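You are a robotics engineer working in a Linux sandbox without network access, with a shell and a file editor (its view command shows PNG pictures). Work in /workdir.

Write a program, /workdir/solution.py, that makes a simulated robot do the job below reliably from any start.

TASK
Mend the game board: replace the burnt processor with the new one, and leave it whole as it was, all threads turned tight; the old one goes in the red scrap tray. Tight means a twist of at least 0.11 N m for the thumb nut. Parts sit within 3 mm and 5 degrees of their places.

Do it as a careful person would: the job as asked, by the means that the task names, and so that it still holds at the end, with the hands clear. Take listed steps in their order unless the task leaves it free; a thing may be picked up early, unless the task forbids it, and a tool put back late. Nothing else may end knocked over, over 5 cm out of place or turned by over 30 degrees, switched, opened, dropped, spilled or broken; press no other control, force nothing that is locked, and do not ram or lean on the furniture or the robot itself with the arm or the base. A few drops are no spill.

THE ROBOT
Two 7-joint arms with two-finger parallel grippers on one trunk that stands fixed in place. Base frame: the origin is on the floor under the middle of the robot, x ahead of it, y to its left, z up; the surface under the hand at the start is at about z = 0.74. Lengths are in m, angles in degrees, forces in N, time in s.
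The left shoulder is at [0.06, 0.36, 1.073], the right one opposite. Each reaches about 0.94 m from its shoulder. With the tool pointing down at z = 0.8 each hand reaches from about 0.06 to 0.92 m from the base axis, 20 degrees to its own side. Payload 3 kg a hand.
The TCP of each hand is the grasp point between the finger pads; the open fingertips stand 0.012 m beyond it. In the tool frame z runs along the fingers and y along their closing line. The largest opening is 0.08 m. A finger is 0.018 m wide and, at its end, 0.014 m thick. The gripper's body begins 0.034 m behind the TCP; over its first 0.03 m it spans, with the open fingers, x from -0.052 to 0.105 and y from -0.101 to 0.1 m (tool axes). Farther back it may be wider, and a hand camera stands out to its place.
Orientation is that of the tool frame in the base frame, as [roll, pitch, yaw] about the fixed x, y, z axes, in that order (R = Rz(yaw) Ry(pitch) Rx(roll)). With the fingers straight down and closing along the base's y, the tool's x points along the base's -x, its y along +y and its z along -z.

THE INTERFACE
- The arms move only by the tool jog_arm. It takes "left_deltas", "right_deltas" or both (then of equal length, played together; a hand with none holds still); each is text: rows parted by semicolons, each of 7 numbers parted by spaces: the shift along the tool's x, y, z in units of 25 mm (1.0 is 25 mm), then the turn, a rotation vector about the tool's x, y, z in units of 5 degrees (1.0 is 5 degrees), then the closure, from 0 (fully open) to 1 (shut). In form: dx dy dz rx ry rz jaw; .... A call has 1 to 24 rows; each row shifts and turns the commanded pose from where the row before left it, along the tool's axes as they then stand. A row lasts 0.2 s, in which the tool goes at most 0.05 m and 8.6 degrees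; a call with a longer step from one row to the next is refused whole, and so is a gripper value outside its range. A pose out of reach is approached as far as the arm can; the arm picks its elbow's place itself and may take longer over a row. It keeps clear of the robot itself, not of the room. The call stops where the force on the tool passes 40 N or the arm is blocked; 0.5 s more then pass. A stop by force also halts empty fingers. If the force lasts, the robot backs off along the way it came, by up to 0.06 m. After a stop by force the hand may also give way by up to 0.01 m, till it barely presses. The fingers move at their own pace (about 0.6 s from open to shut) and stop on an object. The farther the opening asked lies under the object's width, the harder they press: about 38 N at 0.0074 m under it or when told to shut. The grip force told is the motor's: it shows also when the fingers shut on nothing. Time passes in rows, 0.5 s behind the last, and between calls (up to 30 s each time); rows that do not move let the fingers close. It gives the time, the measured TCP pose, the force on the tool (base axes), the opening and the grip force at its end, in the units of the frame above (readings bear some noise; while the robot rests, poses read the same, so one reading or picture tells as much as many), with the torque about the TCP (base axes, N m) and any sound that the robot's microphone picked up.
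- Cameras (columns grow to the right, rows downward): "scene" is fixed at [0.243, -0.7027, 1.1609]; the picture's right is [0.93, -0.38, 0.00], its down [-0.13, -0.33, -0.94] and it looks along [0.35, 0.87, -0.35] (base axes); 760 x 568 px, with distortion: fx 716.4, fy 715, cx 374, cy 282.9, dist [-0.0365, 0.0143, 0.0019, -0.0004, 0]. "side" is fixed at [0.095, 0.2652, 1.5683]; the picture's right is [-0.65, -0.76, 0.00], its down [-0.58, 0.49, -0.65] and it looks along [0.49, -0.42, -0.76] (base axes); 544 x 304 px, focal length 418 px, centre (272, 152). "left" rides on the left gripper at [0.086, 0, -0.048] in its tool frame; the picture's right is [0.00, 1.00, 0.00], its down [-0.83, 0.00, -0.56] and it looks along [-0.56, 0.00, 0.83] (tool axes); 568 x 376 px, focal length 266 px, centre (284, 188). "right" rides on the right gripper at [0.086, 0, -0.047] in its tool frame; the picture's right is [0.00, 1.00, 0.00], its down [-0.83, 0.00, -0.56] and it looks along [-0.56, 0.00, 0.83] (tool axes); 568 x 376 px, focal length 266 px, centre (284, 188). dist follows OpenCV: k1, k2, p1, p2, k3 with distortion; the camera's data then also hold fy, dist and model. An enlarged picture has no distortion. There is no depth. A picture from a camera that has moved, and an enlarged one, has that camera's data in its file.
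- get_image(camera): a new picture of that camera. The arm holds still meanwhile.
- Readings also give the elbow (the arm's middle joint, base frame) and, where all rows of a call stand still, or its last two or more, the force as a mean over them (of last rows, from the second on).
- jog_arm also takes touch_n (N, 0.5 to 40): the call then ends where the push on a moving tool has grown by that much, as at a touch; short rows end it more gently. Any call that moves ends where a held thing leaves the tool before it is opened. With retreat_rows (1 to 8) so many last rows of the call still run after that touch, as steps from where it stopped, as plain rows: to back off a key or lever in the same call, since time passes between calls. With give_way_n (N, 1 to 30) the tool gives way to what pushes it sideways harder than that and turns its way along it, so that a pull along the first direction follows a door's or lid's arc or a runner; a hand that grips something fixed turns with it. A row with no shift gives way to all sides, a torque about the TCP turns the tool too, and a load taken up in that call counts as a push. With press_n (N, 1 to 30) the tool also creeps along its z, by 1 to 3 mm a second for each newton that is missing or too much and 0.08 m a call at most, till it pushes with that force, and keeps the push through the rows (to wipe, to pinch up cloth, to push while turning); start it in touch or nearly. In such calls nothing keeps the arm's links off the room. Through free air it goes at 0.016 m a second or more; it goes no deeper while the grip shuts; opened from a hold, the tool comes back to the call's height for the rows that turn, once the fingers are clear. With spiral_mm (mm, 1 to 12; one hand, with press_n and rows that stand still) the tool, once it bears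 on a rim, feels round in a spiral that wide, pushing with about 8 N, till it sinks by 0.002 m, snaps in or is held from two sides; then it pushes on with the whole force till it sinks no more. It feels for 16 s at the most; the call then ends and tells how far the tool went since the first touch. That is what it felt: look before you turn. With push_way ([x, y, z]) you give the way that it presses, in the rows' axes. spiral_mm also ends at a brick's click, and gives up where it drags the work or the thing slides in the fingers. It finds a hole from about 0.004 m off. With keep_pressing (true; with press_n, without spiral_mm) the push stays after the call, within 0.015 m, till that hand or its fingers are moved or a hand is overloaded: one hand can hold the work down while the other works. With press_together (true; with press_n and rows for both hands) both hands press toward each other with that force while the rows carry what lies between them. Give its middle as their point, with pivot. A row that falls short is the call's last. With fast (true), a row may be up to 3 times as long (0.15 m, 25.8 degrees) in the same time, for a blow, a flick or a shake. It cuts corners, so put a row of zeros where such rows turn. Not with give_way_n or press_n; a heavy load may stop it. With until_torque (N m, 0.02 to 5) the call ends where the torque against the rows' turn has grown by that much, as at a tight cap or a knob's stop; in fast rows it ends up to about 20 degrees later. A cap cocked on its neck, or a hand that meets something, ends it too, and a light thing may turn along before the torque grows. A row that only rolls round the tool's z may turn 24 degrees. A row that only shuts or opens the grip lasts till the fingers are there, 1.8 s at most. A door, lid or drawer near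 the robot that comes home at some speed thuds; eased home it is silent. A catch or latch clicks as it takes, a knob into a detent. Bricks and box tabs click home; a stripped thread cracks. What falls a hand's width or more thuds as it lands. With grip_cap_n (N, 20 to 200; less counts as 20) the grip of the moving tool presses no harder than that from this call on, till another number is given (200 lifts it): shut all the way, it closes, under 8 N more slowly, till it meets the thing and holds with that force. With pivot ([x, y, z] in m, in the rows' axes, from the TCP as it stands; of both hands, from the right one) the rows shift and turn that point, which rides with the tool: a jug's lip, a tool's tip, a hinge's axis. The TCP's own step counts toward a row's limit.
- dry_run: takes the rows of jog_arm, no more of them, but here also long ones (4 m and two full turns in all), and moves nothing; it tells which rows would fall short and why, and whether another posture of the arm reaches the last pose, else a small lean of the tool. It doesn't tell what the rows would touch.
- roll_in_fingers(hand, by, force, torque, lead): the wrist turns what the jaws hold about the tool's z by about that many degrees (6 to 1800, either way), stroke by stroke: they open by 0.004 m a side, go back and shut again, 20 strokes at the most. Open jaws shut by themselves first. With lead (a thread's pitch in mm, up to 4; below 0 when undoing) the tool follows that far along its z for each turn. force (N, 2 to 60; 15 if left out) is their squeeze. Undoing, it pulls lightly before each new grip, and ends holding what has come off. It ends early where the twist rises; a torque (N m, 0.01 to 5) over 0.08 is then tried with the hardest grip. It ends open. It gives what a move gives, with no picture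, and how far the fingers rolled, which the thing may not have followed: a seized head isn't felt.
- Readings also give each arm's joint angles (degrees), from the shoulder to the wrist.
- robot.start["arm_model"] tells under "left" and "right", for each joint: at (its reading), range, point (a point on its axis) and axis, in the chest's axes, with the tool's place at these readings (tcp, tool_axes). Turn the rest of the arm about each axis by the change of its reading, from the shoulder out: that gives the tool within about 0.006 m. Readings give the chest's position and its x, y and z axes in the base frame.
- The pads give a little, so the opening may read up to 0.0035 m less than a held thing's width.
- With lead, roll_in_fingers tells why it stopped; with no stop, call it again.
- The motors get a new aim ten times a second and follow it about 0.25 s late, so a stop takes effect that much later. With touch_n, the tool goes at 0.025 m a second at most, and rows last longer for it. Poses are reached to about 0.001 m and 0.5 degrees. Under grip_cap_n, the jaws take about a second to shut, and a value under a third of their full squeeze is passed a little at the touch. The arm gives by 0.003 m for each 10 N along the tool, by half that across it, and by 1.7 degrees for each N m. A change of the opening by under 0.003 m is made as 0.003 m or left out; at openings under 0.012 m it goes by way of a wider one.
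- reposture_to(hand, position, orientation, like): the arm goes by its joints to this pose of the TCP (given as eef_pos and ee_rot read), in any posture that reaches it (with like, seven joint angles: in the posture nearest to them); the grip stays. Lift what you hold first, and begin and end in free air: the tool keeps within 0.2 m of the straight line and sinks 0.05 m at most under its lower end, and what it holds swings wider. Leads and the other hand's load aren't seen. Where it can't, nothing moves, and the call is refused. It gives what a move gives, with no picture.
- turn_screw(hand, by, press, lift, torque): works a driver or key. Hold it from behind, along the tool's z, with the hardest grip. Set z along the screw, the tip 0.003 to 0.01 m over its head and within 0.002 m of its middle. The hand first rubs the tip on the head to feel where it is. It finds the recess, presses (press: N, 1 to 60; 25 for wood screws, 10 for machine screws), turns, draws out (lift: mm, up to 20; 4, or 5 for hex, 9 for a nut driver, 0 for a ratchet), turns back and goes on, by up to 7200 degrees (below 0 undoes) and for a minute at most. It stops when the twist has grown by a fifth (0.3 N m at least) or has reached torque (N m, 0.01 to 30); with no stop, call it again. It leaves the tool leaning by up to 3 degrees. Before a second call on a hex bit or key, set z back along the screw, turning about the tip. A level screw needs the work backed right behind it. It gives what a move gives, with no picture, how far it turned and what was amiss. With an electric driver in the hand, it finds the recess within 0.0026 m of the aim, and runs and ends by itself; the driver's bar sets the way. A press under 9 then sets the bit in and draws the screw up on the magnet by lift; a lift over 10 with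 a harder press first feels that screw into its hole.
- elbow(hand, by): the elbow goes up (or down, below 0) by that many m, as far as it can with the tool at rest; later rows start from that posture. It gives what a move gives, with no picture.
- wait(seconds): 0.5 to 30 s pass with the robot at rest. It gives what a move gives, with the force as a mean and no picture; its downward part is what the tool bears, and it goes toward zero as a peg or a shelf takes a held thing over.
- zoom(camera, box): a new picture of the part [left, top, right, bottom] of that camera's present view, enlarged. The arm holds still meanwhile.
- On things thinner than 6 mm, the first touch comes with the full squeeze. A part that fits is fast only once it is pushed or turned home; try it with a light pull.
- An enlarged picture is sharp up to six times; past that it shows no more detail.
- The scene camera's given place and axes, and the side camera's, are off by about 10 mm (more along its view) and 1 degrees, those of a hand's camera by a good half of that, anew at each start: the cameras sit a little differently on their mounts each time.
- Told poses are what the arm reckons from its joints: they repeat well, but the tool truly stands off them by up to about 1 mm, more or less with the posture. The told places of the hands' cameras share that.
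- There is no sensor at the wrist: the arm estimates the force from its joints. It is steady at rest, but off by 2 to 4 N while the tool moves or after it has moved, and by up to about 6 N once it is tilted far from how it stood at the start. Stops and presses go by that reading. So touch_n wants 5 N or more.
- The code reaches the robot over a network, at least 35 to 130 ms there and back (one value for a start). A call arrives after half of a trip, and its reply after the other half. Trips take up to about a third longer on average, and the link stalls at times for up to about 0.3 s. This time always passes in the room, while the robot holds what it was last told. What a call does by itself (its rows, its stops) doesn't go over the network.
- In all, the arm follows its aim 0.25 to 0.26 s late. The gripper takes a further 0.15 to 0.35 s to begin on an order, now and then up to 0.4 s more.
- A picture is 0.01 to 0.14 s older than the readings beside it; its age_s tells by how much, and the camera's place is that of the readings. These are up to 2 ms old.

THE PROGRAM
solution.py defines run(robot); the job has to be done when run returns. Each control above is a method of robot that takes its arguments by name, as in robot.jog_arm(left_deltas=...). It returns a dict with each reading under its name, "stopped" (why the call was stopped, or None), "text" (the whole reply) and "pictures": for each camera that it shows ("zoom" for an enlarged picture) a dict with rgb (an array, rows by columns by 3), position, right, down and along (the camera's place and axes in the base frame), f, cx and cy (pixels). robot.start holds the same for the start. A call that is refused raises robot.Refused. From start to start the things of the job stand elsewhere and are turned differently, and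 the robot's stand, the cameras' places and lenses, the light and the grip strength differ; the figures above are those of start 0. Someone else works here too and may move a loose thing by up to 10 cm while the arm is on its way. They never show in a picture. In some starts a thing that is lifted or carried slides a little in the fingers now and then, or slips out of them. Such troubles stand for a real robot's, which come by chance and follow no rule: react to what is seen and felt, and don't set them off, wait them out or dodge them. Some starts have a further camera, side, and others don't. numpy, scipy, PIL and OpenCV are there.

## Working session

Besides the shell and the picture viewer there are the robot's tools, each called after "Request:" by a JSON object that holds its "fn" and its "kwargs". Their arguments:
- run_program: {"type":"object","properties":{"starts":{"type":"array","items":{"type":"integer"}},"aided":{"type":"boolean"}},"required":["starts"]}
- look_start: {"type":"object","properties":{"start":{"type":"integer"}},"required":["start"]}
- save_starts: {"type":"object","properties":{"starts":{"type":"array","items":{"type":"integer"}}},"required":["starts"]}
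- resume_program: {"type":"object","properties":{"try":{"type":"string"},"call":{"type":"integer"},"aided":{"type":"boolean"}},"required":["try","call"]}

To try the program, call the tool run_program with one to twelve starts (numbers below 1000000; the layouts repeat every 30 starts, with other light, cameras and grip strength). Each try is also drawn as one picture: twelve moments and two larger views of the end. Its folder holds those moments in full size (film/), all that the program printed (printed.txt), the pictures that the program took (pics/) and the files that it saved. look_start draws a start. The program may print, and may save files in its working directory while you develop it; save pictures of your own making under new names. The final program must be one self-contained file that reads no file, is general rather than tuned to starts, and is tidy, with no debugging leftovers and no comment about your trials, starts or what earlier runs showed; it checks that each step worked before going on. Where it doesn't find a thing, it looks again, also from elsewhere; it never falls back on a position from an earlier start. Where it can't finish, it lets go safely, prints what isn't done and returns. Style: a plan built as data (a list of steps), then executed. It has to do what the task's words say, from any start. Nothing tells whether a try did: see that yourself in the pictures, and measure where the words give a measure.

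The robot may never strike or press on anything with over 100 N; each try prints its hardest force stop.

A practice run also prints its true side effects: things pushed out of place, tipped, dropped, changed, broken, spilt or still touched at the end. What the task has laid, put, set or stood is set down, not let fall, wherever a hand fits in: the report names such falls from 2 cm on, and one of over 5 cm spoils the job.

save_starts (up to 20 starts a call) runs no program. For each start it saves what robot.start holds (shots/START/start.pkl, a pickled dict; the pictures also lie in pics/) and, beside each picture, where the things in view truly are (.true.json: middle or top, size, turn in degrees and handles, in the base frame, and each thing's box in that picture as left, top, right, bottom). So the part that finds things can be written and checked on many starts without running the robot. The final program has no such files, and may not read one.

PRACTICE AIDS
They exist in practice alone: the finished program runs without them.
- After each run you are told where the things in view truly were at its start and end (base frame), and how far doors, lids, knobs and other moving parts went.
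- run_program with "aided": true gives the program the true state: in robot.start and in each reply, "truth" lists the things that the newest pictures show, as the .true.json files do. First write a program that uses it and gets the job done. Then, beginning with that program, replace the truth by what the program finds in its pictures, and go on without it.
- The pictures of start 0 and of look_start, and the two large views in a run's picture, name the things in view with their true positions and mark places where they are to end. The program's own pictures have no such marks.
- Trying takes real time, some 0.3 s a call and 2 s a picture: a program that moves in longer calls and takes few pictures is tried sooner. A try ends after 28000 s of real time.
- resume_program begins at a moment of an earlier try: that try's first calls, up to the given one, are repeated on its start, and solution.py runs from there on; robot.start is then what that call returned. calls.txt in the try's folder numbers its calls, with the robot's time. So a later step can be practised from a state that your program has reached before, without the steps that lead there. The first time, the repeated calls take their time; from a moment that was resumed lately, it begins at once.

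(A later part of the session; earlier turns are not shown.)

Request:
{"fn": "run_program", "kwargs": {"starts": [0,30,60,90], "aided": true}}

```text
start 0: the program ran to its end; ended at 26 s after 22 calls; force stops 0; side effects: none; picture: runs/006_start0/film.png
truly, at the start (base frame, m): game board middle [0.487, -0.017, 0.776], turned -90.0 degrees; heat sink middle [0.487, 0.003, 0.775], turned -90.0 degrees; cooling fan middle [0.486, 0.003, 0.792], turned -90.0 degrees; fan guard middle [0.486, 0.003, 0.803], turned -90.0 degrees; new processor middle [0.6, -0.254, 0.756], turned -66.0 degrees; thumb nut middle [0.466, 0.023, 0.811], turned -90.0 degrees; thumb nut middle [0.507, -0.017, 0.811], turned -90.0 degrees; burnt processor middle [0.487, 0.003, 0.761], turned -90.0 degrees; game scrap top [0.587, 0.248, 0.744], turned -109.0 degrees; red scrap tray middle [0.587, 0.248, 0.755], turned -109.0 degrees; pink spares tray middle [0.6, -0.254, 0.755], turned -66.0 degrees; game board leaflet middle [0.824, -0.029, 0.873], turned -78.0 degrees; yellow cloth middle [0.639, 0.487, 0.756], its own corners [[0.615, 0.555, 0.741], [0.564, 0.472, 0.741], [0.694, 0.367, 0.741], [0.734, 0.545, 0.741]], 34% lying open; orange t-shirt middle [0.649, -0.53, 0.77], its own corners (two of the hem, then the upper outer ends) [[0.571, -0.509, 0.742], [0.638, -0.559, 0.745], [0.636, -0.615, 0.741], [0.593, -0.441, 0.741]], the middle of its top edge [0.746, -0.555, 0.749], 18% lying open
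truly, at the end (base frame, m): game board middle [0.487, -0.017, 0.776], turned -90.0 degrees; heat sink middle [0.487, 0.003, 0.775], turned -90.0 degrees; cooling fan middle [0.486, 0.003, 0.792], turned -90.0 degrees; fan guard middle [0.486, 0.003, 0.803], turned -90.0 degrees; new processor middle [0.6, -0.254, 0.756], turned -66.0 degrees; thumb nut middle [0.466, 0.023, 0.811], turned -90.0 degrees; thumb nut middle [0.507, -0.017, 0.811], turned -90.0 degrees; burnt processor middle [0.487, 0.003, 0.761], turned -90.0 degrees; game scrap top [0.587, 0.248, 0.744], turned -109.0 degrees; red scrap tray middle [0.587, 0.248, 0.755], turned -109.0 degrees; pink spares tray middle [0.6, -0.254, 0.755], turned -66.0 degrees; game board leaflet middle [0.824, -0.029, 0.873], turned -78.0 degrees; yellow cloth middle [0.639, 0.487, 0.756], its own corners [[0.615, 0.555, 0.741], [0.564, 0.472, 0.741], [0.694, 0.367, 0.741], [0.734, 0.545, 0.741]], 34% lying open
0.5] M [0.0, -0.18, 0.0] w 0.0316 g 0.0 stop: None
x-0.2 t=7.1 [0.4657 0.022  0.8606] [179.9, 0.0, 180.0] F [-0.3 -0.3  0.6] M [0.01, -0.17, 0.0] w 0.0316 g 0.1 stop: None
x-0.2 t=7.9 [0.4657 0.022  0.8606] [179.9, 0.0, 180.0] F [-0.1 -0.3  0.5] M [0.01, -0.15, 0.0] w 0.0316 g 0.1 stop: None
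x-0.2 t=8.7 [0.4646 0.0225 0.8607] [179.9, 0.0, 180.0] F [ 0.1 -0.4  0.3] M [0.07, -0.05, -0.01] w 0.0316 g 0.0 stop: None
x+0.2 t=9.4 [0.4646 0.0224 0.8607] [179.9, 0.0, 180.0] F [ 0.1 -0.4  0.4] M [0.06, -0.04, 0.0] w 0.0316 g 0.0 stop: None
x+0.2 t=10.2 [0.4658 0.0221 0.8607] [179.9, 0.0, 180.0] F [ 0.1 -0.6 -0.1] M [0.07, -0.05, 0.03] w 0.0316 g 0.2 stop: None
x+0.2 t=11.0 [0.4658 0.0222 0.8608] [179.9, 0.0, 180.0] F [ 0.3 -0.6  0. ] M [0.08, -0.04, 0.03] w 0.0316 g 0.0 stop: None
x+0.2 t=11.8 [0.4658 0.0222 0.8608] [179.9, 0.0, 180.0] F [ 0.2 -0.6 -0.1] M [0.07, -0.05, 0.03] w 0.0316 g 0.1 stop: None
corr t=12.6 [0.4661 0.023  0.8599] [180.0, 0.0, 180.0] F [ 0.1 -0.9 -0.1] M [0.17, -0.08, 0.1] w 0.0316 g 0.2 stop: None
corr t=13.3 [0.4661 0.0229 0.86  ] [179.9, 0.0, 180.0] F [ 0.4 -1.1 -0.3] M [0.19, -0.05, 0.09] w 0.0316 g 0.0 stop: None
corr t=14.1 [0.4661 0.0229 0.86  ] [179.9, 0.0, 180.0] F [ 0.3 -1.1 -0.1] M [0.18, -0.07, 0.1] w 0.0316 g 0.1 stop: None
corr t=14.9 [0.4661 0.0229 0.86  ] [179.9, 0.0, 180.0] F [ 0.3 -1.  -0.2] M [0.17, -0.07, 0.09] w 0.0316 g 0.1 stop: None
roll+ t=18.1 [0.466  0.0238 0.8601] [179.7, 0.1, 60.1] F [ 1.1  0.2 -0.4] M [-0.04, 0.05, -0.05] w 0.0316 g 0.1 stop: None
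    ['right hand out of reach, approached as far as the arm can: row 6 (row 6: joint 7 at its end (1 is at the shoulder); short by 0.0 m and 21.0 degrees)', "right joints allow a turn about the tool's z of: [0.0, -360.0]"]
roll- t=21.4 [0.4668 0.0234 0.8598] [179.5, 0.1, 29.5] F [-0.1 -0.5 -2.1] M [0.12, -0.19, 0.01] w 0.0316 g 0.2 stop: None
    ["right joints allow a turn about the tool's z of: [330.0, -40.0]"]
roll+ t=23.4 [0.4666 0.0234 0.8598] [180.0, 0.0, -135.9] F [ 1.3  0.8 -1.4] M [-0.07, 0.03, 0.06] w 0.0316 g 0.0 stop: None
    ["right joints allow a turn about the tool's z of: [160.0, -200.0]"]
grip t=24.4 [0.4666 0.0233 0.8598] [-180.0, 0.0, -135.2] F [ 0.7  0.6 -1. ] M [-0.04, 0.01, 0.03] w 0.0236 g 0.0 stop: None
grip t=25.4 [0.4666 0.0233 0.8598] [-180.0, 0.0, -135.2] F [ 0.7  0.7 -1. ] M [-0.05, 0.01, 0.03] w 0.0156 g 0.1 stop: None
grip t=26.4 [0.4666 0.0233 0.8598] [-180.0, 0.0, -135.2] F [ 0.8  0.6 -0.9] M [-0.05, 0.0, 0.03] w 0.0236 g 0.2 stop: None

start 30: the program ran to its end; ended at 28 s after 22 calls; force stops 0; side effects: none; picture: runs/006_start30/film.png
truly, at the start (base frame, m): game board middle [0.487, -0.017, 0.776], turned -90.0 degrees; heat sink middle [0.487, 0.003, 0.775], turned -90.0 degrees; cooling fan middle [0.486, 0.003, 0.792], turned -90.0 degrees; fan guard middle [0.486, 0.003, 0.803], turned -90.0 degrees; new processor middle [0.6, -0.254, 0.756], turned -66.0 degrees; thumb nut middle [0.466, 0.023, 0.811], turned -90.0 degrees; thumb nut middle [0.507, -0.017, 0.811], turned -90.0 degrees; game scrap top [0.587, 0.248, 0.744], turned -109.0 degrees; pink spares tray middle [0.6, -0.254, 0.755], turned -66.0 degrees; red scrap tray middle [0.587, 0.248, 0.755], turned -109.0 degrees; game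 board leaflet middle [0.824, -0.029, 0.873], turned -78.0 degrees; orange t-shirt middle [0.649, -0.53, 0.77], its own corners (two of the hem, then the upper outer ends) [[0.571, -0.509, 0.742], [0.638, -0.559, 0.745], [0.636, -0.615, 0.741], [0.593, -0.441, 0.741]], the middle of its top edge [0.746, -0.555, 0.749], 18% lying open; yellow cloth middle [0.639, 0.487, 0.756], its own corners [[0.615, 0.555, 0.741], [0.564, 0.472, 0.741], [0.694, 0.367, 0.741], [0.734, 0.545, 0.741]], 34% lying open
truly, at the end (base frame, m): game board middle [0.487, -0.017, 0.776], turned -90.0 degrees; heat sink middle [0.487, 0.003, 0.775], turned -90.0 degrees; cooling fan middle [0.486, 0.003, 0.792], turned -90.0 degrees; fan guard middle [0.486, 0.003, 0.803], turned -90.0 degrees; new processor middle [0.6, -0.254, 0.756], turned -66.0 degrees; thumb nut middle [0.466, 0.023, 0.811], turned -90.0 degrees; thumb nut middle [0.507, -0.017, 0.811], turned -90.0 degrees; game scrap top [0.587, 0.248, 0.744], turned -109.0 degrees; red scrap tray middle [0.587, 0.248, 0.755], turned -109.0 degrees; pink spares tray middle [0.6, -0.254, 0.755], turned -66.0 degrees; game board leaflet middle [0.824, -0.029, 0.873], turned -78.0 degrees; yellow cloth middle [0.639, 0.487, 0.756], its own corners [[0.615, 0.555, 0.741], [0.564, 0.472, 0.741], [0.694, 0.367, 0.741], [0.734, 0.545, 0.741]], 34% lying open
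0.1, 179.8] F [0.3 0.5 2.4] M [0.1, 0.1, -0.05] w 0.0323 g 0.1 stop: None
x-0.2 t=7.2 [0.4656 0.0229 0.8599] [-179.8, -0.1, 179.8] F [0.2 0.6 2.3] M [0.1, 0.1, -0.05] w 0.0323 g 0.1 stop: None
x-0.2 t=8.0 [0.4656 0.0229 0.8599] [-179.8, -0.1, 179.8] F [0.2 0.5 2.3] M [0.11, 0.1, -0.06] w 0.0323 g 0.0 stop: None
x-0.2 t=8.8 [0.4656 0.0229 0.8599] [-179.8, -0.1, 179.8] F [0.3 0.5 2.3] M [0.11, 0.1, -0.05] w 0.0323 g 0.0 stop: None
x+0.2 t=9.6 [0.4656 0.0229 0.8599] [-179.8, -0.1, 179.8] F [0.3 0.5 2.3] M [0.1, 0.1, -0.06] w 0.0323 g 0.1 stop: None
x+0.2 t=10.4 [0.4656 0.0229 0.8599] [-179.8, -0.1, 179.8] F [0.4 0.5 2.3] M [0.11, 0.11, -0.05] w 0.0323 g 0.0 stop: None
x+0.2 t=11.2 [0.4656 0.0229 0.8599] [-179.8, -0.1, 179.8] F [0.4 0.6 2.2] M [0.1, 0.11, -0.06] w 0.0323 g 0.1 stop: None
x+0.2 t=12.0 [0.4656 0.0229 0.8599] [-179.8, -0.1, 179.8] F [0.3 0.6 2.2] M [0.1, 0.1, -0.05] w 0.0323 g 0.0 stop: None
corr t=12.8 [0.4662 0.0234 0.86  ] [-180.0, 0.4, -179.7] F [0.2 0.6 1.6] M [0.05, 0.1, -0.05] w 0.0323 g 0.1 stop: None
corr t=13.6 [0.4663 0.0232 0.8599] [179.8, -0.3, 179.7] F [0.5 0.  1.4] M [0.07, 0.07, -0.02] w 0.0323 g 0.0 stop: None
corr t=14.5 [0.4668 0.0226 0.86  ] [-179.8, -0.1, -179.7] F [0.3 0.6 1. ] M [0.02, 0.03, 0.0] w 0.0323 g 0.0 stop: None
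corr t=15.3 [0.4653 0.0232 0.8604] [179.7, 0.1, 179.9] F [0.4 0.6 0.5] M [0.06, -0.07, -0.1] w 0.0323 g 0.0 stop: None
roll+ t=18.7 [0.4655 0.0229 0.8607] [-179.9, -0.3, 59.4] F [-0.4  0.1  1.5] M [0.23, -0.08, 0.04] w 0.0323 g 0.1 stop: None
    ['right hand out of reach, approached as far as the arm can: row 6 (row 6: joint 7 at its end (1 is at the shoulder); short by 0.0 m and 21.0 degrees)', "right joints allow a turn about the tool's z of: [0.0, -360.0]"]
roll- t=22.1 [0.4657 0.0231 0.8602] [-179.8, -0.1, 28.7] F [-0.2  0.4  2. ] M [0.06, -0.12, -0.08] w 0.0323 g 0.1 stop: None
    ["right joints allow a turn about the tool's z of: [320.0, -40.0]"]
roll+ t=24.2 [0.4651 0.0227 0.8602] [179.9, 0.1, -136.3] F [0.5 0.3 1.6] M [-0.01, -0.03, -0.06] w 0.0323 g 0.1 stop: None
    ["right joints allow a turn about the tool's z of: [160.0, -200.0]"]
grip t=25.2 [0.4654 0.0227 0.8601] [179.9, 0.0, -136.1] F [ 0.5 -0.1  1.6] M [0.04, -0.06, 0.0] w 0.0244 g 0.0 stop: None
grip t=26.4 [0.4654 0.0226 0.8601] [179.9, 0.0, -136.1] F [ 0.4 -0.1  1.5] M [0.04, -0.07, 0.0] w 0.0162 g 0.1 stop: None
grip t=27.4 [0.4654 0.0226 0.8601] [179.9, 0.0, -136.1] F [ 0.5 -0.1  1.6] M [0.05, -0.07, 0.0] w 0.0244 g 0.0 stop: None

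start 60: the program ran to its end; ended at 29 s after 22 calls; force stops 0; side effects: none; picture: runs/006_start60/film.png
truly, at the start (base frame, m): game board middle [0.487, -0.017, 0.776], turned -90.0 degrees; heat sink middle [0.487, 0.003, 0.775], turned -90.0 degrees; cooling fan middle [0.486, 0.003, 0.792], turned -90.0 degrees; fan guard middle [0.486, 0.003, 0.803], turned -90.0 degrees; new processor middle [0.6, -0.254, 0.756], turned -66.0 degrees; thumb nut middle [0.466, 0.023, 0.811], turned -90.0 degrees; thumb nut middle [0.507, -0.017, 0.811], turned -90.0 degrees; game scrap top [0.587, 0.248, 0.744], turned -109.0 degrees; red scrap tray middle [0.587, 0.248, 0.755], turned -109.0 degrees; pink spares tray middle [0.6, -0.254, 0.755], turned -66.0 degrees; orange t-shirt middle [0.649, -0.53, 0.77], its own corners (two of the hem, then the upper outer ends) [[0.571, -0.509, 0.742], [0.638, -0.559, 0.745], [0.636, -0.615, 0.741], [0.593, -0.441, 0.741]], the middle of its top edge [0.746, -0.555, 0.749], 18% lying open; yellow cloth middle [0.639, 0.487, 0.756], its own corners [[0.615, 0.555, 0.741], [0.564, 0.472, 0.741], [0.694, 0.367, 0.741], [0.734, 0.545, 0.741]], 34% lying open; game board leaflet middle [0.824, -0.029, 0.873], turned -78.0 degrees
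truly, at the end (base frame, m): game board middle [0.487, -0.017, 0.776], turned -90.0 degrees; heat sink middle [0.487, 0.003, 0.775], turned -90.0 degrees; cooling fan middle [0.486, 0.003, 0.792], turned -90.0 degrees; fan guard middle [0.486, 0.003, 0.803], turned -90.0 degrees; new processor middle [0.6, -0.254, 0.756], turned -66.0 degrees; thumb nut middle [0.466, 0.023, 0.811], turned -90.0 degrees; thumb nut middle [0.507, -0.017, 0.811], turned -90.0 degrees; game scrap top [0.587, 0.248, 0.744], turned -109.0 degrees; red scrap tray middle [0.587, 0.248, 0.755], turned -109.0 degrees; pink spares tray middle [0.6, -0.254, 0.755], turned -66.0 degrees; game board leaflet middle [0.824, -0.029, 0.873], turned -78.0 degrees; yellow cloth middle [0.639, 0.487, 0.756], its own corners [[0.615, 0.555, 0.741], [0.564, 0.472, 0.741], [0.694, 0.367, 0.741], [0.734, 0.545, 0.741]], 34% lying open; teal handheld middle [0.57, 0.66, 0.749], turned 0.0 degrees
6  0.2] M [0.09, 0.16, -0.08] w 0.032 g 0.0 stop: None
x-0.2 t=7.8 [0.4659 0.0225 0.8604] [180.0, -0.1, 180.0] F [ 1.2 -1.6  0.2] M [0.07, 0.17, -0.1] w 0.032 g 0.0 stop: None
x-0.2 t=8.7 [0.4659 0.0225 0.8604] [180.0, -0.1, 180.0] F [ 1.3 -1.7  0.2] M [0.08, 0.18, -0.09] w 0.032 g 0.0 stop: None
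x-0.2 t=9.6 [0.4659 0.0225 0.8604] [180.0, -0.1, 180.0] F [ 1.2 -1.5  0.2] M [0.06, 0.17, -0.09] w 0.032 g 0.0 stop: None
x+0.2 t=10.4 [0.4659 0.0225 0.8604] [180.0, -0.1, 180.0] F [ 1.2 -1.6  0.3] M [0.08, 0.17, -0.08] w 0.032 g 0.0 stop: None
x+0.2 t=11.3 [0.4658 0.0225 0.8604] [180.0, -0.1, 180.0] F [ 1.2 -1.7  0.3] M [0.08, 0.16, -0.08] w 0.032 g 0.1 stop: None
x+0.2 t=12.2 [0.4659 0.0225 0.8604] [180.0, -0.1, 180.0] F [ 1.3 -1.6  0.3] M [0.08, 0.18, -0.08] w 0.032 g 0.0 stop: None
x+0.2 t=13.0 [0.4659 0.0225 0.8604] [180.0, -0.1, 180.0] F [ 1.3 -1.6  0.3] M [0.08, 0.16, -0.09] w 0.032 g 0.0 stop: None
corr t=13.8 [0.4662 0.0235 0.8591] [180.0, -0.1, 180.0] F [ 1.3 -1.6  0.1] M [0.01, 0.15, 0.05] w 0.032 g 0.0 stop: None
corr t=14.7 [0.4659 0.0225 0.861 ] [179.9, 0.0, 180.0] F [ 0.9 -1.   0.2] M [-0.12, 0.11, 0.06] w 0.032 g 0.0 stop: None
corr t=15.6 [0.4672 0.0234 0.8598] [-179.9, 0.3, -180.0] F [-0.1 -2.3  0.4] M [0.1, -0.1, 0.04] w 0.032 g 0.0 stop: None
corr t=16.4 [0.4657 0.0227 0.8596] [180.0, -0.1, 180.0] F [-0.3 -2.7  0.7] M [0.12, 0.02, 0.02] w 0.032 g 0.0 stop: None
roll+ t=19.9 [0.4662 0.023  0.86  ] [180.0, 0.1, 59.5] F [-0.6 -1.2 -0.3] M [-0.05, -0.13, -0.01] w 0.032 g 0.0 stop: None
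    ['right hand out of reach, approached as far as the arm can: row 6 (row 6: joint 7 at its end (1 is at the shoulder); short by 0.0 m and 21.0 degrees)', "right joints allow a turn about the tool's z of: [0.0, -360.0]"]
roll- t=23.4 [0.4662 0.0225 0.8601] [-179.9, 0.0, 28.9] F [ 0.9 -2.5  0.3] M [0.05, 0.08, -0.13] w 0.032 g 0.1 stop: None
    ["right joints allow a turn about the tool's z of: [320.0, -40.0]"]
roll+ t=25.5 [0.466  0.0225 0.8595] [180.0, 0.0, -136.4] F [ 0.1 -1.6 -0.2] M [0.16, -0.1, -0.02] w 0.032 g 0.1 stop: None
    ["right joints allow a turn about the tool's z of: [160.0, -200.0]"]
grip t=26.8 [0.4651 0.0229 0.8601] [179.9, 0.0, -136.0] F [-0.4 -1.6 -0.3] M [0.18, -0.15, -0.02] w 0.024 g 0.1 stop: None
grip t=28.1 [0.4651 0.0228 0.8601] [179.9, 0.0, -136.0] F [-0.5 -1.7 -0.4] M [0.2, -0.15, -0.04] w 0.016 g 0.1 stop: None
grip t=29.3 [0.4651 0.0228 0.8601] [179.9, 0.0, -136.0] F [-0.4 -1.8 -0.5] M [0.19, -0.16, -0.05] w 0.024 g 0.1 stop: None

start 90: the program ran to its end; ended at 28 s after 22 calls; force stops 0; side effects: none; picture: runs/006_start90/film.png
truly, at the start (base frame, m): game board middle [0.487, -0.017, 0.776], turned -90.0 degrees; heat sink middle [0.487, 0.003, 0.775], turned -90.0 degrees; cooling fan middle [0.486, 0.003, 0.792], turned -90.0 degrees; fan guard middle [0.486, 0.003, 0.803], turned -90.0 degrees; new processor middle [0.6, -0.254, 0.756], turned -66.0 degrees; thumb nut middle [0.466, 0.023, 0.811], turned -90.0 degrees; thumb nut middle [0.507, -0.017, 0.811], turned -90.0 degrees; game scrap top [0.587, 0.248, 0.744], turned -109.0 degrees; pink spares tray middle [0.6, -0.254, 0.755], turned -66.0 degrees; red scrap tray middle [0.587, 0.248, 0.755], turned -109.0 degrees; game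 board leaflet middle [0.824, -0.029, 0.873], turned -78.0 degrees; yellow cloth middle [0.639, 0.487, 0.756], its own corners [[0.615, 0.555, 0.741], [0.564, 0.472, 0.741], [0.694, 0.367, 0.741], [0.734, 0.545, 0.741]], 34% lying open; orange t-shirt middle [0.649, -0.53, 0.77], its own corners (two of the hem, then the upper outer ends) [[0.571, -0.509, 0.742], [0.638, -0.559, 0.745], [0.636, -0.615, 0.741], [0.593, -0.441, 0.741]], the middle of its top edge [0.746, -0.555, 0.749], 18% lying open
truly, at the end (base frame, m): game board middle [0.487, -0.017, 0.776], turned -90.0 degrees; heat sink middle [0.487, 0.003, 0.775], turned -90.0 degrees; cooling fan middle [0.486, 0.003, 0.792], turned -90.0 degrees; fan guard middle [0.486, 0.003, 0.803], turned -90.0 degrees; new processor middle [0.6, -0.254, 0.756], turned -66.0 degrees; thumb nut middle [0.466, 0.023, 0.811], turned -90.0 degrees; thumb nut middle [0.507, -0.017, 0.811], turned -90.0 degrees; game scrap top [0.587, 0.248, 0.744], turned -109.0 degrees; red scrap tray middle [0.587, 0.248, 0.755], turned -109.0 degrees; pink spares tray middle [0.6, -0.254, 0.755], turned -66.0 degrees; game board leaflet middle [0.824, -0.029, 0.873], turned -78.0 degrees; yellow cloth middle [0.639, 0.487, 0.756], its own corners [[0.615, 0.555, 0.741], [0.564, 0.472, 0.741], [0.694, 0.367, 0.741], [0.734, 0.545, 0.741]], 34% lying open; teal handheld middle [0.57, 0.66, 0.749], turned 0.0 degrees
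 -0.09, 0.12] w 0.0323 g 0.1 stop: None
x-0.2 t=7.2 [0.4662 0.022  0.8597] [180.0, 0.1, 179.8] F [-0.5 -0.2  0.2] M [0.09, -0.1, 0.13] w 0.0323 g 0.0 stop: None
x-0.2 t=8.0 [0.4654 0.0226 0.8595] [180.0, 0.1, 179.8] F [-0.6 -0.5 -0.4] M [0.08, -0.13, 0.09] w 0.0323 g 0.0 stop: None
x-0.2 t=8.8 [0.4654 0.0226 0.8595] [180.0, 0.1, 179.8] F [-0.4 -0.5 -0.5] M [0.09, -0.12, 0.09] w 0.0323 g 0.0 stop: None
x+0.2 t=9.7 [0.4654 0.0226 0.8595] [180.0, 0.1, 179.8] F [-0.5 -0.5 -0.4] M [0.09, -0.12, 0.08] w 0.0323 g 0.1 stop: None
x+0.2 t=10.5 [0.4654 0.0226 0.8595] [180.0, 0.1, 179.8] F [-0.5 -0.5 -0.4] M [0.08, -0.12, 0.08] w 0.0323 g 0.1 stop: None
x+0.2 t=11.3 [0.4665 0.0222 0.8596] [-179.9, 0.1, 179.8] F [-0.1 -0.6 -0.4] M [0.03, -0.09, 0.09] w 0.0323 g 0.0 stop: None
x+0.2 t=12.2 [0.4664 0.0223 0.8595] [180.0, 0.1, 179.8] F [-0.2 -0.5 -0.3] M [0.02, -0.1, 0.09] w 0.0323 g 0.0 stop: None
corr t=13.0 [0.4662 0.0233 0.8605] [-179.9, 0.1, -179.7] F [ 0.4 -2.  -0.2] M [0.17, -0.08, 0.03] w 0.0323 g 0.1 stop: None
corr t=13.8 [0.4661 0.023  0.8596] [-179.9, 0.1, 179.8] F [ 0.9 -2.   0.5] M [0.21, -0.1, 0.08] w 0.0323 g 0.0 stop: None
corr t=14.7 [0.4657 0.0233 0.8599] [179.9, -0.3, -179.8] F [ 0.5 -0.8  0. ] M [0.07, -0.05, 0.06] w 0.0323 g 0.1 stop: None
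corr t=15.5 [0.4668 0.0226 0.86  ] [179.9, -0.3, -179.8] F [ 1.2 -0.6  0.1] M [0.07, -0.02, 0.05] w 0.0323 g 0.0 stop: None
roll+ t=18.9 [0.4663 0.0225 0.8602] [-179.9, -0.3, 59.7] F [ 1.6 -0.3 -2.2] M [0.16, 0.15, -0.14] w 0.0323 g 0.0 stop: None
    ['right hand out of reach, approached as far as the arm can: row 6 (row 6: joint 7 at its end (1 is at the shoulder); short by 0.0 m and 21.0 degrees)', "right joints allow a turn about the tool's z of: [0.0, -360.0]"]
roll- t=22.3 [0.4675 0.0223 0.8602] [-179.8, 0.0, 28.9] F [-1.4 -1.5 -0.2] M [0.36, -0.26, -0.04] w 0.0323 g 0.0 stop: None
    ["right joints allow a turn about the tool's z of: [320.0, -40.0]"]
roll+ t=24.4 [0.4662 0.0232 0.8601] [-179.9, 0.1, -136.2] F [0.8 0.3 0. ] M [-0.02, 0.03, 0.17] w 0.0323 g 0.1 stop: None
    ["right joints allow a turn about the tool's z of: [160.0, -200.0]"]
grip t=25.6 [0.4665 0.0228 0.86  ] [-179.9, 0.0, -136.0] F [-0.5  0.1 -0.4] M [0.12, -0.04, 0.06] w 0.0243 g 0.1 stop: None
grip t=26.6 [0.4665 0.0228 0.86  ] [-179.9, 0.0, -136.0] F [-0.5  0.1 -0.5] M [0.12, -0.05, 0.06] w 0.0163 g 0.1 stop: None
grip t=27.9 [0.4665 0.0228 0.86  ] [-179.9, 0.0, -136.0] F [-0.5  0.2 -0.4] M [0.12, -0.05, 0.06] w 0.0243 g 0.1 stop: None
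```

```bash
cd /workdir; ls -l --time-style=full-iso runs runs/00[6-9]*/printed.txt; cat runs/006*/printed.txt
```

```text
-rw-r--r-- 1 agent agent 3001 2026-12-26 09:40:41.688478150 +0000 runs/006_start0/printed.txt
-rw-r--r-- 1 agent agent 2976 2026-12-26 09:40:40.748575448 +0000 runs/006_start30/printed.txt
-rw-r--r-- 1 agent agent 3000 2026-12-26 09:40:43.266996469 +0000 runs/006_start60/printed.txt
-rw-r--r-- 1 agent agent 3012 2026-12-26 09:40:44.253108064 +0000 runs/006_start90/printed.txt

runs:
total 28
drwxr-xr-x 4 agent agent 4096 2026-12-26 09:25:36.065431486 +0000 003_start0
drwxr-xr-x 4 agent agent 4096 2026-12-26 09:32:25.929448774 +0000 004_start0
drwxr-xr-x 4 agent agent 4096 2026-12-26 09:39:19.057466199 +0000 005_start0
drwxr-xr-x 4 agent agent 4096 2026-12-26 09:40:48.421469968 +0000 006_start0
drwxr-xr-x 4 agent agent 4096 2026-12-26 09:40:46.901469904 +0000 006_start30
drwxr-xr-x 4 agent agent 4096 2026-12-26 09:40:50.437470053 +0000 006_start60
drwxr-xr-x 4 agent agent 4096 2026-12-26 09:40:50.893470072 +0000 006_start90
a t=4.0 [0.4656 0.0225 0.8604] [-179.9, 0.0, 179.9] F [ 0.2 -0.9  1.1] M [0.09, -0.12, 0.04] w 0.0316 g 0.0 stop: None
    ["right joints allow a turn about the tool's z of: [110.0, -290.0]"]
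zero t=4.7 [0.4657 0.0221 0.8606] [179.9, 0.0, 180.0] F [-0.1 -0.2  0.4] M [0.01, -0.16, 0.0] w 0.0316 g 0.0 stop: None
zero t=5.5 [0.4657 0.0221 0.8606] [179.9, 0.0, 180.0] F [-0.2 -0.3  0.5] M [0.01, -0.16, 0.0] w 0.0316 g 0.0 stop: None
x-0.2 t=6.3 [0.4657 0.022  0.8606] [179.9, 0.0, 180.0] F [-0.3 -0.2  0.5] M [0.0, -0.18, 0.0] w 0.0316 g 0.0 stop: None
x-0.2 t=7.1 [0.4657 0.022  0.8606] [179.9, 0.0, 180.0] F [-0.3 -0.3  0.6] M [0.01, -0.17, 0.0] w 0.0316 g 0.1 stop: None
x-0.2 t=7.9 [0.4657 0.022  0.8606] [179.9, 0.0, 180.0] F [-0.1 -0.3  0.5] M [0.01, -0.15, 0.0] w 0.0316 g 0.1 stop: None
x-0.2 t=8.7 [0.4646 0.0225 0.8607] [179.9, 0.0, 180.0] F [ 0.1 -0.4  0.3] M [0.07, -0.05, -0.01] w 0.0316 g 0.0 stop: None
x+0.2 t=9.4 [0.4646 0.0224 0.8607] [179.9, 0.0, 180.0] F [ 0.1 -0.4  0.4] M [0.06, -0.04, 0.0] w 0.0316 g 0.0 stop: None
x+0.2 t=10.2 [0.4658 0.0221 0.8607] [179.9, 0.0, 180.0] F [ 0.1 -0.6 -0.1] M [0.07, -0.05, 0.03] w 0.0316 g 0.2 stop: None
x+0.2 t=11.0 [0.4658 0.0222 0.8608] [179.9, 0.0, 180.0] F [ 0.3 -0.6  0. ] M [0.08, -0.04, 0.03] w 0.0316 g 0.0 stop: None
x+0.2 t=11.8 [0.4658 0.0222 0.8608] [179.9, 0.0, 180.0] F [ 0.2 -0.6 -0.1] M [0.07, -0.05, 0.03] w 0.0316 g 0.1 stop: None
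corr t=12.6 [0.4661 0.023  0.8599] [180.0, 0.0, 180.0] F [ 0.1 -0.9 -0.1] M [0.17, -0.08, 0.1] w 0.0316 g 0.2 stop: None
corr t=13.3 [0.4661 0.0229 0.86  ] [179.9, 0.0, 180.0] F [ 0.4 -1.1 -0.3] M [0.19, -0.05, 0.09] w 0.0316 g 0.0 stop: None
corr t=14.1 [0.4661 0.0229 0.86  ] [179.9, 0.0, 180.0] F [ 0.3 -1.1 -0.1] M [0.18, -0.07, 0.1] w 0.0316 g 0.1 stop: None
corr t=14.9 [0.4661 0.0229 0.86  ] [179.9, 0.0, 180.0] F [ 0.3 -1.  -0.2] M [0.17, -0.07, 0.09] w 0.0316 g 0.1 stop: None
roll+ t=18.1 [0.466  0.0238 0.8601] [179.7, 0.1, 60.1] F [ 1.1  0.2 -0.4] M [-0.04, 0.05, -0.05] w 0.0316 g 0.1 stop: None
    ['right hand out of reach, approached as far as the arm can: row 6 (row 6: joint 7 at its end (1 is at the shoulder); short by 0.0 m and 21.0 degrees)', "right joints allow a turn about the tool's z of: [0.0, -360.0]"]
roll- t=21.4 [0.4668 0.0234 0.8598] [179.5, 0.1, 29.5] F [-0.1 -0.5 -2.1] M [0.12, -0.19, 0.01] w 0.0316 g 0.2 stop: None
    ["right joints allow a turn about the tool's z of: [330.0, -40.0]"]
roll+ t=23.4 [0.4666 0.0234 0.8598] [180.0, 0.0, -135.9] F [ 1.3  0.8 -1.4] M [-0.07, 0.03, 0.06] w 0.0316 g 0.0 stop: None
    ["right joints allow a turn about the tool's z of: [160.0, -200.0]"]
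grip t=24.4 [0.4666 0.0233 0.8598] [-180.0, 0.0, -135.2] F [ 0.7  0.6 -1. ] M [-0.04, 0.01, 0.03] w 0.0236 g 0.0 stop: None
grip t=25.4 [0.4666 0.0233 0.8598] [-180.0, 0.0, -135.2] F [ 0.7  0.7 -1. ] M [-0.05, 0.01, 0.03] w 0.0156 g 0.1 stop: None
grip t=26.4 [0.4666 0.0233 0.8598] [-180.0, 0.0, -135.2] F [ 0.8  0.6 -0.9] M [-0.05, 0.0, 0.03] w 0.0236 g 0.2 stop: None
a t=3.9 [0.4655 0.0232 0.8598] [-179.7, -0.1, 179.8] F [-0.1  0.5  2.2] M [0.13, 0.05, -0.03] w 0.0323 g 0.1 stop: None
    ["right joints allow a turn about the tool's z of: [110.0, -290.0]"]
zero t=4.7 [0.4656 0.0229 0.8599] [-179.8, -0.1, 179.8] F [0.2 0.6 2.3] M [0.09, 0.1, -0.05] w 0.0323 g 0.1 stop: None
zero t=5.5 [0.4656 0.0229 0.8599] [-179.8, -0.1, 179.8] F [0.2 0.6 2.3] M [0.09, 0.1, -0.05] w 0.0323 g 0.0 stop: None
x-0.2 t=6.4 [0.4656 0.0229 0.8599] [-179.8, -0.1, 179.8] F [0.3 0.5 2.4] M [0.1, 0.1, -0.05] w 0.0323 g 0.1 stop: None
x-0.2 t=7.2 [0.4656 0.0229 0.8599] [-179.8, -0.1, 179.8] F [0.2 0.6 2.3] M [0.1, 0.1, -0.05] w 0.0323 g 0.1 stop: None
x-0.2 t=8.0 [0.4656 0.0229 0.8599] [-179.8, -0.1, 179.8] F [0.2 0.5 2.3] M [0.11, 0.1, -0.06] w 0.0323 g 0.0 stop: None
x-0.2 t=8.8 [0.4656 0.0229 0.8599] [-179.8, -0.1, 179.8] F [0.3 0.5 2.3] M [0.11, 0.1, -0.05] w 0.0323 g 0.0 stop: None
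x+0.2 t=9.6 [0.4656 0.0229 0.8599] [-179.8, -0.1, 179.8] F [0.3 0.5 2.3] M [0.1, 0.1, -0.06] w 0.0323 g 0.1 stop: None
x+0.2 t=10.4 [0.4656 0.0229 0.8599] [-179.8, -0.1, 179.8] F [0.4 0.5 2.3] M [0.11, 0.11, -0.05] w 0.0323 g 0.0 stop: None
x+0.2 t=11.2 [0.4656 0.0229 0.8599] [-179.8, -0.1, 179.8] F [0.4 0.6 2.2] M [0.1, 0.11, -0.06] w 0.0323 g 0.1 stop: None
x+0.2 t=12.0 [0.4656 0.0229 0.8599] [-179.8, -0.1, 179.8] F [0.3 0.6 2.2] M [0.1, 0.1, -0.05] w 0.0323 g 0.0 stop: None
corr t=12.8 [0.4662 0.0234 0.86  ] [-180.0, 0.4, -179.7] F [0.2 0.6 1.6] M [0.05, 0.1, -0.05] w 0.0323 g 0.1 stop: None
corr t=13.6 [0.4663 0.0232 0.8599] [179.8, -0.3, 179.7] F [0.5 0.  1.4] M [0.07, 0.07, -0.02] w 0.0323 g 0.0 stop: None
corr t=14.5 [0.4668 0.0226 0.86  ] [-179.8, -0.1, -179.7] F [0.3 0.6 1. ] M [0.02, 0.03, 0.0] w 0.0323 g 0.0 stop: None
corr t=15.3 [0.4653 0.0232 0.8604] [179.7, 0.1, 179.9] F [0.4 0.6 0.5] M [0.06, -0.07, -0.1] w 0.0323 g 0.0 stop: None
roll+ t=18.7 [0.4655 0.0229 0.8607] [-179.9, -0.3, 59.4] F [-0.4  0.1  1.5] M [0.23, -0.08, 0.04] w 0.0323 g 0.1 stop: None
    ['right hand out of reach, approached as far as the arm can: row 6 (row 6: joint 7 at its end (1 is at the shoulder); short by 0.0 m and 21.0 degrees)', "right joints allow a turn about the tool's z of: [0.0, -360.0]"]
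roll- t=22.1 [0.4657 0.0231 0.8602] [-179.8, -0.1, 28.7] F [-0.2  0.4  2. ] M [0.06, -0.12, -0.08] w 0.0323 g 0.1 stop: None
    ["right joints allow a turn about the tool's z of: [320.0, -40.0]"]
roll+ t=24.2 [0.4651 0.0227 0.8602] [179.9, 0.1, -136.3] F [0.5 0.3 1.6] M [-0.01, -0.03, -0.06] w 0.0323 g 0.1 stop: None
    ["right joints allow a turn about the tool's z of: [160.0, -200.0]"]
grip t=25.2 [0.4654 0.0227 0.8601] [179.9, 0.0, -136.1] F [ 0.5 -0.1  1.6] M [0.04, -0.06, 0.0] w 0.0244 g 0.0 stop: None
grip t=26.4 [0.4654 0.0226 0.8601] [179.9, 0.0, -136.1] F [ 0.4 -0.1  1.5] M [0.04, -0.07, 0.0] w 0.0162 g 0.1 stop: None
grip t=27.4 [0.4654 0.0226 0.8601] [179.9, 0.0, -136.1] F [ 0.5 -0.1  1.6] M [0.05, -0.07, 0.0] w 0.0244 g 0.0 stop: None
a t=4.4 [0.4656 0.0229 0.8602] [180.0, -0.1, 180.0] F [ 1.  -1.2  0. ] M [0.07, 0.17, -0.08] w 0.032 g 0.1 stop: None
    ["right joints allow a turn about the tool's z of: [110.0, -290.0]"]
zero t=5.3 [0.4659 0.0225 0.8604] [180.0, -0.1, 180.0] F [ 1.1 -1.6  0.3] M [0.08, 0.16, -0.08] w 0.032 g 0.1 stop: None
zero t=6.2 [0.4659 0.0225 0.8604] [180.0, -0.1, 180.0] F [ 1.1 -1.5  0.3] M [0.08, 0.17, -0.08] w 0.032 g 0.0 stop: None
x-0.2 t=7.0 [0.4659 0.0225 0.8604] [180.0, -0.1, 180.0] F [ 1.2 -1.6  0.2] M [0.09, 0.16, -0.08] w 0.032 g 0.0 stop: None
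x-0.2 t=7.8 [0.4659 0.0225 0.8604] [180.0, -0.1, 180.0] F [ 1.2 -1.6  0.2] M [0.07, 0.17, -0.1] w 0.032 g 0.0 stop: None
x-0.2 t=8.7 [0.4659 0.0225 0.8604] [180.0, -0.1, 180.0] F [ 1.3 -1.7  0.2] M [0.08, 0.18, -0.09] w 0.032 g 0.0 stop: None
x-0.2 t=9.6 [0.4659 0.0225 0.8604] [180.0, -0.1, 180.0] F [ 1.2 -1.5  0.2] M [0.06, 0.17, -0.09] w 0.032 g 0.0 stop: None
x+0.2 t=10.4 [0.4659 0.0225 0.8604] [180.0, -0.1, 180.0] F [ 1.2 -1.6  0.3] M [0.08, 0.17, -0.08] w 0.032 g 0.0 stop: None
x+0.2 t=11.3 [0.4658 0.0225 0.8604] [180.0, -0.1, 180.0] F [ 1.2 -1.7  0.3] M [0.08, 0.16, -0.08] w 0.032 g 0.1 stop: None
x+0.2 t=12.2 [0.4659 0.0225 0.8604] [180.0, -0.1, 180.0] F [ 1.3 -1.6  0.3] M [0.08, 0.18, -0.08] w 0.032 g 0.0 stop: None
x+0.2 t=13.0 [0.4659 0.0225 0.8604] [180.0, -0.1, 180.0] F [ 1.3 -1.6  0.3] M [0.08, 0.16, -0.09] w 0.032 g 0.0 stop: None
corr t=13.8 [0.4662 0.0235 0.8591] [180.0, -0.1, 180.0] F [ 1.3 -1.6  0.1] M [0.01, 0.15, 0.05] w 0.032 g 0.0 stop: None
corr t=14.7 [0.4659 0.0225 0.861 ] [179.9, 0.0, 180.0] F [ 0.9 -1.   0.2] M [-0.12, 0.11, 0.06] w 0.032 g 0.0 stop: None
corr t=15.6 [0.4672 0.0234 0.8598] [-179.9, 0.3, -180.0] F [-0.1 -2.3  0.4] M [0.1, -0.1, 0.04] w 0.032 g 0.0 stop: None
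corr t=16.4 [0.4657 0.0227 0.8596] [180.0, -0.1, 180.0] F [-0.3 -2.7  0.7] M [0.12, 0.02, 0.02] w 0.032 g 0.0 stop: None
roll+ t=19.9 [0.4662 0.023  0.86  ] [180.0, 0.1, 59.5] F [-0.6 -1.2 -0.3] M [-0.05, -0.13, -0.01] w 0.032 g 0.0 stop: None
    ['right hand out of reach, approached as far as the arm can: row 6 (row 6: joint 7 at its end (1 is at the shoulder); short by 0.0 m and 21.0 degrees)', "right joints allow a turn about the tool's z of: [0.0, -360.0]"]
roll- t=23.4 [0.4662 0.0225 0.8601] [-179.9, 0.0, 28.9] F [ 0.9 -2.5  0.3] M [0.05, 0.08, -0.13] w 0.032 g 0.1 stop: None
    ["right joints allow a turn about the tool's z of: [320.0, -40.0]"]
roll+ t=25.5 [0.466  0.0225 0.8595] [180.0, 0.0, -136.4] F [ 0.1 -1.6 -0.2] M [0.16, -0.1, -0.02] w 0.032 g 0.1 stop: None
    ["right joints allow a turn about the tool's z of: [160.0, -200.0]"]
grip t=26.8 [0.4651 0.0229 0.8601] [179.9, 0.0, -136.0] F [-0.4 -1.6 -0.3] M [0.18, -0.15, -0.02] w 0.024 g 0.1 stop: None
grip t=28.1 [0.4651 0.0228 0.8601] [179.9, 0.0, -136.0] F [-0.5 -1.7 -0.4] M [0.2, -0.15, -0.04] w 0.016 g 0.1 stop: None
grip t=29.3 [0.4651 0.0228 0.8601] [179.9, 0.0, -136.0] F [-0.4 -1.8 -0.5] M [0.19, -0.16, -0.05] w 0.024 g 0.1 stop: None
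a t=3.8 [0.4661 0.0225 0.8589] [-179.8, 0.1, 179.8] F [ 0.4 -1.1  0.9] M [0.2, 0.03, 0.1] w 0.0323 g 0.1 stop: None
    ["right joints allow a turn about the tool's z of: [110.0, -290.0]"]
zero t=4.7 [0.4662 0.022  0.8597] [180.0, 0.1, 179.8] F [-0.5 -0.3  0.2] M [0.08, -0.1, 0.12] w 0.0323 g 0.1 stop: None
zero t=5.5 [0.4662 0.022  0.8597] [180.0, 0.1, 179.8] F [-0.4 -0.2  0.3] M [0.09, -0.09, 0.13] w 0.0323 g 0.0 stop: None
x-0.2 t=6.3 [0.4662 0.022  0.8597] [180.0, 0.1, 179.8] F [-0.4 -0.3  0.2] M [0.09, -0.09, 0.12] w 0.0323 g 0.1 stop: None
x-0.2 t=7.2 [0.4662 0.022  0.8597] [180.0, 0.1, 179.8] F [-0.5 -0.2  0.2] M [0.09, -0.1, 0.13] w 0.0323 g 0.0 stop: None
x-0.2 t=8.0 [0.4654 0.0226 0.8595] [180.0, 0.1, 179.8] F [-0.6 -0.5 -0.4] M [0.08, -0.13, 0.09] w 0.0323 g 0.0 stop: None
x-0.2 t=8.8 [0.4654 0.0226 0.8595] [180.0, 0.1, 179.8] F [-0.4 -0.5 -0.5] M [0.09, -0.12, 0.09] w 0.0323 g 0.0 stop: None
x+0.2 t=9.7 [0.4654 0.0226 0.8595] [180.0, 0.1, 179.8] F [-0.5 -0.5 -0.4] M [0.09, -0.12, 0.08] w 0.0323 g 0.1 stop: None
x+0.2 t=10.5 [0.4654 0.0226 0.8595] [180.0, 0.1, 179.8] F [-0.5 -0.5 -0.4] M [0.08, -0.12, 0.08] w 0.0323 g 0.1 stop: None
x+0.2 t=11.3 [0.4665 0.0222 0.8596] [-179.9, 0.1, 179.8] F [-0.1 -0.6 -0.4] M [0.03, -0.09, 0.09] w 0.0323 g 0.0 stop: None
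x+0.2 t=12.2 [0.4664 0.0223 0.8595] [180.0, 0.1, 179.8] F [-0.2 -0.5 -0.3] M [0.02, -0.1, 0.09] w 0.0323 g 0.0 stop: None
corr t=13.0 [0.4662 0.0233 0.8605] [-179.9, 0.1, -179.7] F [ 0.4 -2.  -0.2] M [0.17, -0.08, 0.03] w 0.0323 g 0.1 stop: None
corr t=13.8 [0.4661 0.023  0.8596] [-179.9, 0.1, 179.8] F [ 0.9 -2.   0.5] M [0.21, -0.1, 0.08] w 0.0323 g 0.0 stop: None
corr t=14.7 [0.4657 0.0233 0.8599] [179.9, -0.3, -179.8] F [ 0.5 -0.8  0. ] M [0.07, -0.05, 0.06] w 0.0323 g 0.1 stop: None
corr t=15.5 [0.4668 0.0226 0.86  ] [179.9, -0.3, -179.8] F [ 1.2 -0.6  0.1] M [0.07, -0.02, 0.05] w 0.0323 g 0.0 stop: None
roll+ t=18.9 [0.4663 0.0225 0.8602] [-179.9, -0.3, 59.7] F [ 1.6 -0.3 -2.2] M [0.16, 0.15, -0.14] w 0.0323 g 0.0 stop: None
    ['right hand out of reach, approached as far as the arm can: row 6 (row 6: joint 7 at its end (1 is at the shoulder); short by 0.0 m and 21.0 degrees)', "right joints allow a turn about the tool's z of: [0.0, -360.0]"]
roll- t=22.3 [0.4675 0.0223 0.8602] [-179.8, 0.0, 28.9] F [-1.4 -1.5 -0.2] M [0.36, -0.26, -0.04] w 0.0323 g 0.0 stop: None
    ["right joints allow a turn about the tool's z of: [320.0, -40.0]"]
roll+ t=24.4 [0.4662 0.0232 0.8601] [-179.9, 0.1, -136.2] F [0.8 0.3 0. ] M [-0.02, 0.03, 0.17] w 0.0323 g 0.1 stop: None
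    ["right joints allow a turn about the tool's z of: [160.0, -200.0]"]
grip t=25.6 [0.4665 0.0228 0.86  ] [-179.9, 0.0, -136.0] F [-0.5  0.1 -0.4] M [0.12, -0.04, 0.06] w 0.0243 g 0.1 stop: None
grip t=26.6 [0.4665 0.0228 0.86  ] [-179.9, 0.0, -136.0] F [-0.5  0.1 -0.5] M [0.12, -0.05, 0.06] w 0.0163 g 0.1 stop: None
grip t=27.9 [0.4665 0.0228 0.86  ] [-179.9, 0.0, -136.0] F [-0.5  0.2 -0.4] M [0.12, -0.05, 0.06] w 0.0243 g 0.1 stop: None
```

```bash
cd /workdir; cat > dev/base.py <<'E'
import math, pickle
import numpy as np, cv2
from scipy.spatial.transform import Rotation as Rot
_log = open('log.txt','w')
def log(*a):
    print(*a, file=_log, flush=True)

def down(yaw, pitch=0.0):
    return (Rot.from_euler('z', yaw, degrees=True) * Rot.from_euler('xyz', [180, 0, 180], degrees=True) * Rot.from_euler('y', pitch, degrees=True)).as_matrix()

class Arm:
    def __init__(s, robot, side):
        s.robot, s.side = robot, side
        s.take(robot.start); s.jaw = 1 - s.width/0.08
        s.sync()
    def sync(s):
        s.cp, s.cR = s.p.copy(), s.R.copy()
    def take(s, r):
        s.r = r
        s.p = np.array(r[s.side+'_eef_pos']); s.R = Rot.from_euler('xyz', r[s.side+'_ee_rot'], degrees=True).as_matrix()
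        s.f = np.array(r[s.side+'_ft_force']); s.width = r[s.side+'_width']; s.q = np.array(r[s.side+'_joint angles'])
        return r
    def rows(s, p, R, step=0.04, turn=7.5, jaw=None):
        p = np.array(p, float)
        rv = Rot.from_matrix(s.cR.T @ R).as_rotvec()
        n = max(1, math.ceil(np.linalg.norm(p - s.cp)/step), math.ceil(np.degrees(np.linalg.norm(rv))/turn))
        out = []
        for i in range(n):
            Ri = s.cR @ Rot.from_rotvec(rv*i/n).as_matrix()
            out.append([*(Ri.T @ (p - s.cp)/n/0.025), *(np.degrees(rv)/n/5), s.jaw if jaw is None else jaw])
        return out
    def jog(s, rows, **kw):
        txt = '; '.join(' '.join('%.5f' % v for v in r) for r in rows)
        s.jaw = rows[-1][6]
        r = s.take(s.robot.jog_arm(**{s.side+'_deltas': txt}, **kw))
        for row in rows:
            s.cp = s.cp + s.cR @ np.array(row[:3])*0.025
            s.cR = s.cR @ Rot.from_rotvec(np.array(row[3:6])*5, degrees=True).as_matrix()
        if r['stopped'] or 'press_n' in kw or 'out of reach' in r['text']: s.sync()
        return r
    def go(s, p, R=None, step=0.04, turn=7.5, jaw=None, **kw):
        R = s.cR if R is None else R
        rows = s.rows(p, R, step, turn, jaw)
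        for i in range(0, len(rows), 24):
            r = s.jog(rows[i:i+24], **kw)
            if r['stopped']: log('STOP', r['stopped']); break
        return r
    def grip(s, width, n=1, **kw):
        return s.jog([[0]*6+[1-width/0.08]]*n, **kw)
    def roll(s, deg, rise=0.0, **kw):
        n = math.ceil(abs(deg)/23.9)
        return s.jog([[0,0,-rise/n/0.025,0,0,deg/n/5,s.jaw]]*n, **kw)
    def say(s, tag):
        log(tag, 't=%.1f'%s.r['time'], s.p.round(4), 'err', ((s.p-s.cp)*1000).round(1), s.r[s.side+'_ee_rot'], 'F', s.f, 'M', s.r[s.side+'_moment'], 'w', s.width, 'g', s.r[s.side+'_grasp_force'], 'j7', s.q[6], s.r['stopped'] or '')
        x=[l for l in s.r['text'].split('\n') if not l.startswith(('left_','right_','chest','time','stopped')) and 'joints allow' not in l]
        if x: log('    ',x)

def save(name, pic):
    pickle.dump(pic, open(name+'.pkl','wb'))
    cv2.imwrite(name+'.png', pic['rgb'][:,:,::-1])
def proj(pic, P):
    d = np.asarray(P,float) - pic['position']
    z = d @ pic['along']
    return np.stack([pic['cx'] + pic['f']*(d@pic['right'])/z, pic['cy'] + pic['f']*(d@pic['down'])/z], -1)
def zoom_at(robot, side, pic, P, half):
    u, v = proj(pic, P)
    u=min(max(u,half*1.5),568-half*1.5); v=min(max(v,half),376-half)
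    return robot.zoom(camera=side, box=[int(u-half*1.5), int(v-half), int(u+half*1.5), int(v+half)])['pictures']['zoom']
def truth(r, *names):
    for t in r.get('truth', []):
        if any(n in t['name'] for n in names): log('   T', t['name'], t.get('centre'), t.get('yaw'), t.get('tilt'), t.get('foot_top_z'))
def snap(robot, side, name, P=None, half=60):
    r = robot.get_image(camera=side); p = r['pictures'][side]; save(name, p)
    if P is not None: save(name+'z', zoom_at(robot, side, p, P, half))
    return r
E
cat > dev/e5.py <<'E'
def unscrew(robot,R,N,tag):
    R.go([*N,0.86], down(0), jaw=1-0.028/0.08); R.say('above')
    R.roll(95-R.q[6]); R.say('wound')
    R.go([*N,0.8198], step=0.02); R.say('down')
    for i in range(6):
        R.grip(0.0, grip_cap_n=25); R.say('shut')
        R.roll(-285, 0.0007*285/360); R.say('turned')
        R.grip(0.026)
        R.roll(285); R.say('back')
        if i in (0,1,5): truth(robot.get_image(camera='right'),'nut','game board')
    r=R.take(robot.roll_in_fingers(hand='right', by=-1080, lead=-0.7, force=15)); R.say('roll'); R.sync(); R.jaw=1.0
    R.go(R.p+[0,0,0.04]); R.say('lift')
    truth(snap(robot,'right',tag,R.p-[0,0,0.008]),'nut','game board')
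def park(robot,R,S,z,tag,opening):
    R.go([*S,0.87]); R.go([*S,0.87],down(0),turn=8)
    R.go([*S,z+0.006]); R.say('over')
    R.go([*S,z-0.004],step=0.002,touch_n=5); R.say('touch')
    R.grip(opening); R.go([*S,0.82]); 
    truth(snap(robot,'right',tag,[*S,0.75]),tag[:3])
    R.go([*S,0.88])
def run(robot):
    R = Arm(robot,'right'); L = Arm(robot,'left')
    r = L.go([0.45,0.35,1.05])
    unscrew(robot,R,[0.4664,0.023],'held1')
    park(robot,R,[0.40,-0.20],0.7535,'nut1',0.03)
    unscrew(robot,R,[0.5064,-0.017],'held2')
    park(robot,R,[0.40,-0.26],0.7535,'nut2',0.03)
    C=[0.4864,0.003]
    for tag,z,foot,S in [('guard',0.8015,0.800,[0.48,-0.21]),('fan',0.789,0.785,[0.48,-0.32]),('sink',0.772,0.765,[0.40,-0.36])]:
        R.go([*C,0.87],down(0),jaw=1-0.066/0.08)
        truth(snap(robot,'right',tag+'_a',[*C,z]),tag,'game board')
        R.go([*C,z+0.012],step=0.02); R.say('down')
        truth(snap(robot,'right',tag+'_b'),tag)
        R.grip(0.0, grip_cap_n=25); R.say('shut')
        R.go([*C,0.86],step=0.005); R.say('lift')
        truth(snap(robot,'right',tag+'_c'),tag,'game board')
        park(robot,R,S,z+0.012-foot+0.74,tag+'_d',0.066)
    R.go([*C,0.87],down(0),jaw=1-0.042/0.08)
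    truth(snap(robot,'right','cpu_a',[*C,0.78]),'burnt','game board')
    R.go([*C,0.80],step=0.02); R.say('down')
    truth(snap(robot,'right','cpu_b',[*C,0.77]),'burnt','game board')
E
cat dev/base.py dev/e5.py > solution.py
```

```text
(no output)
```

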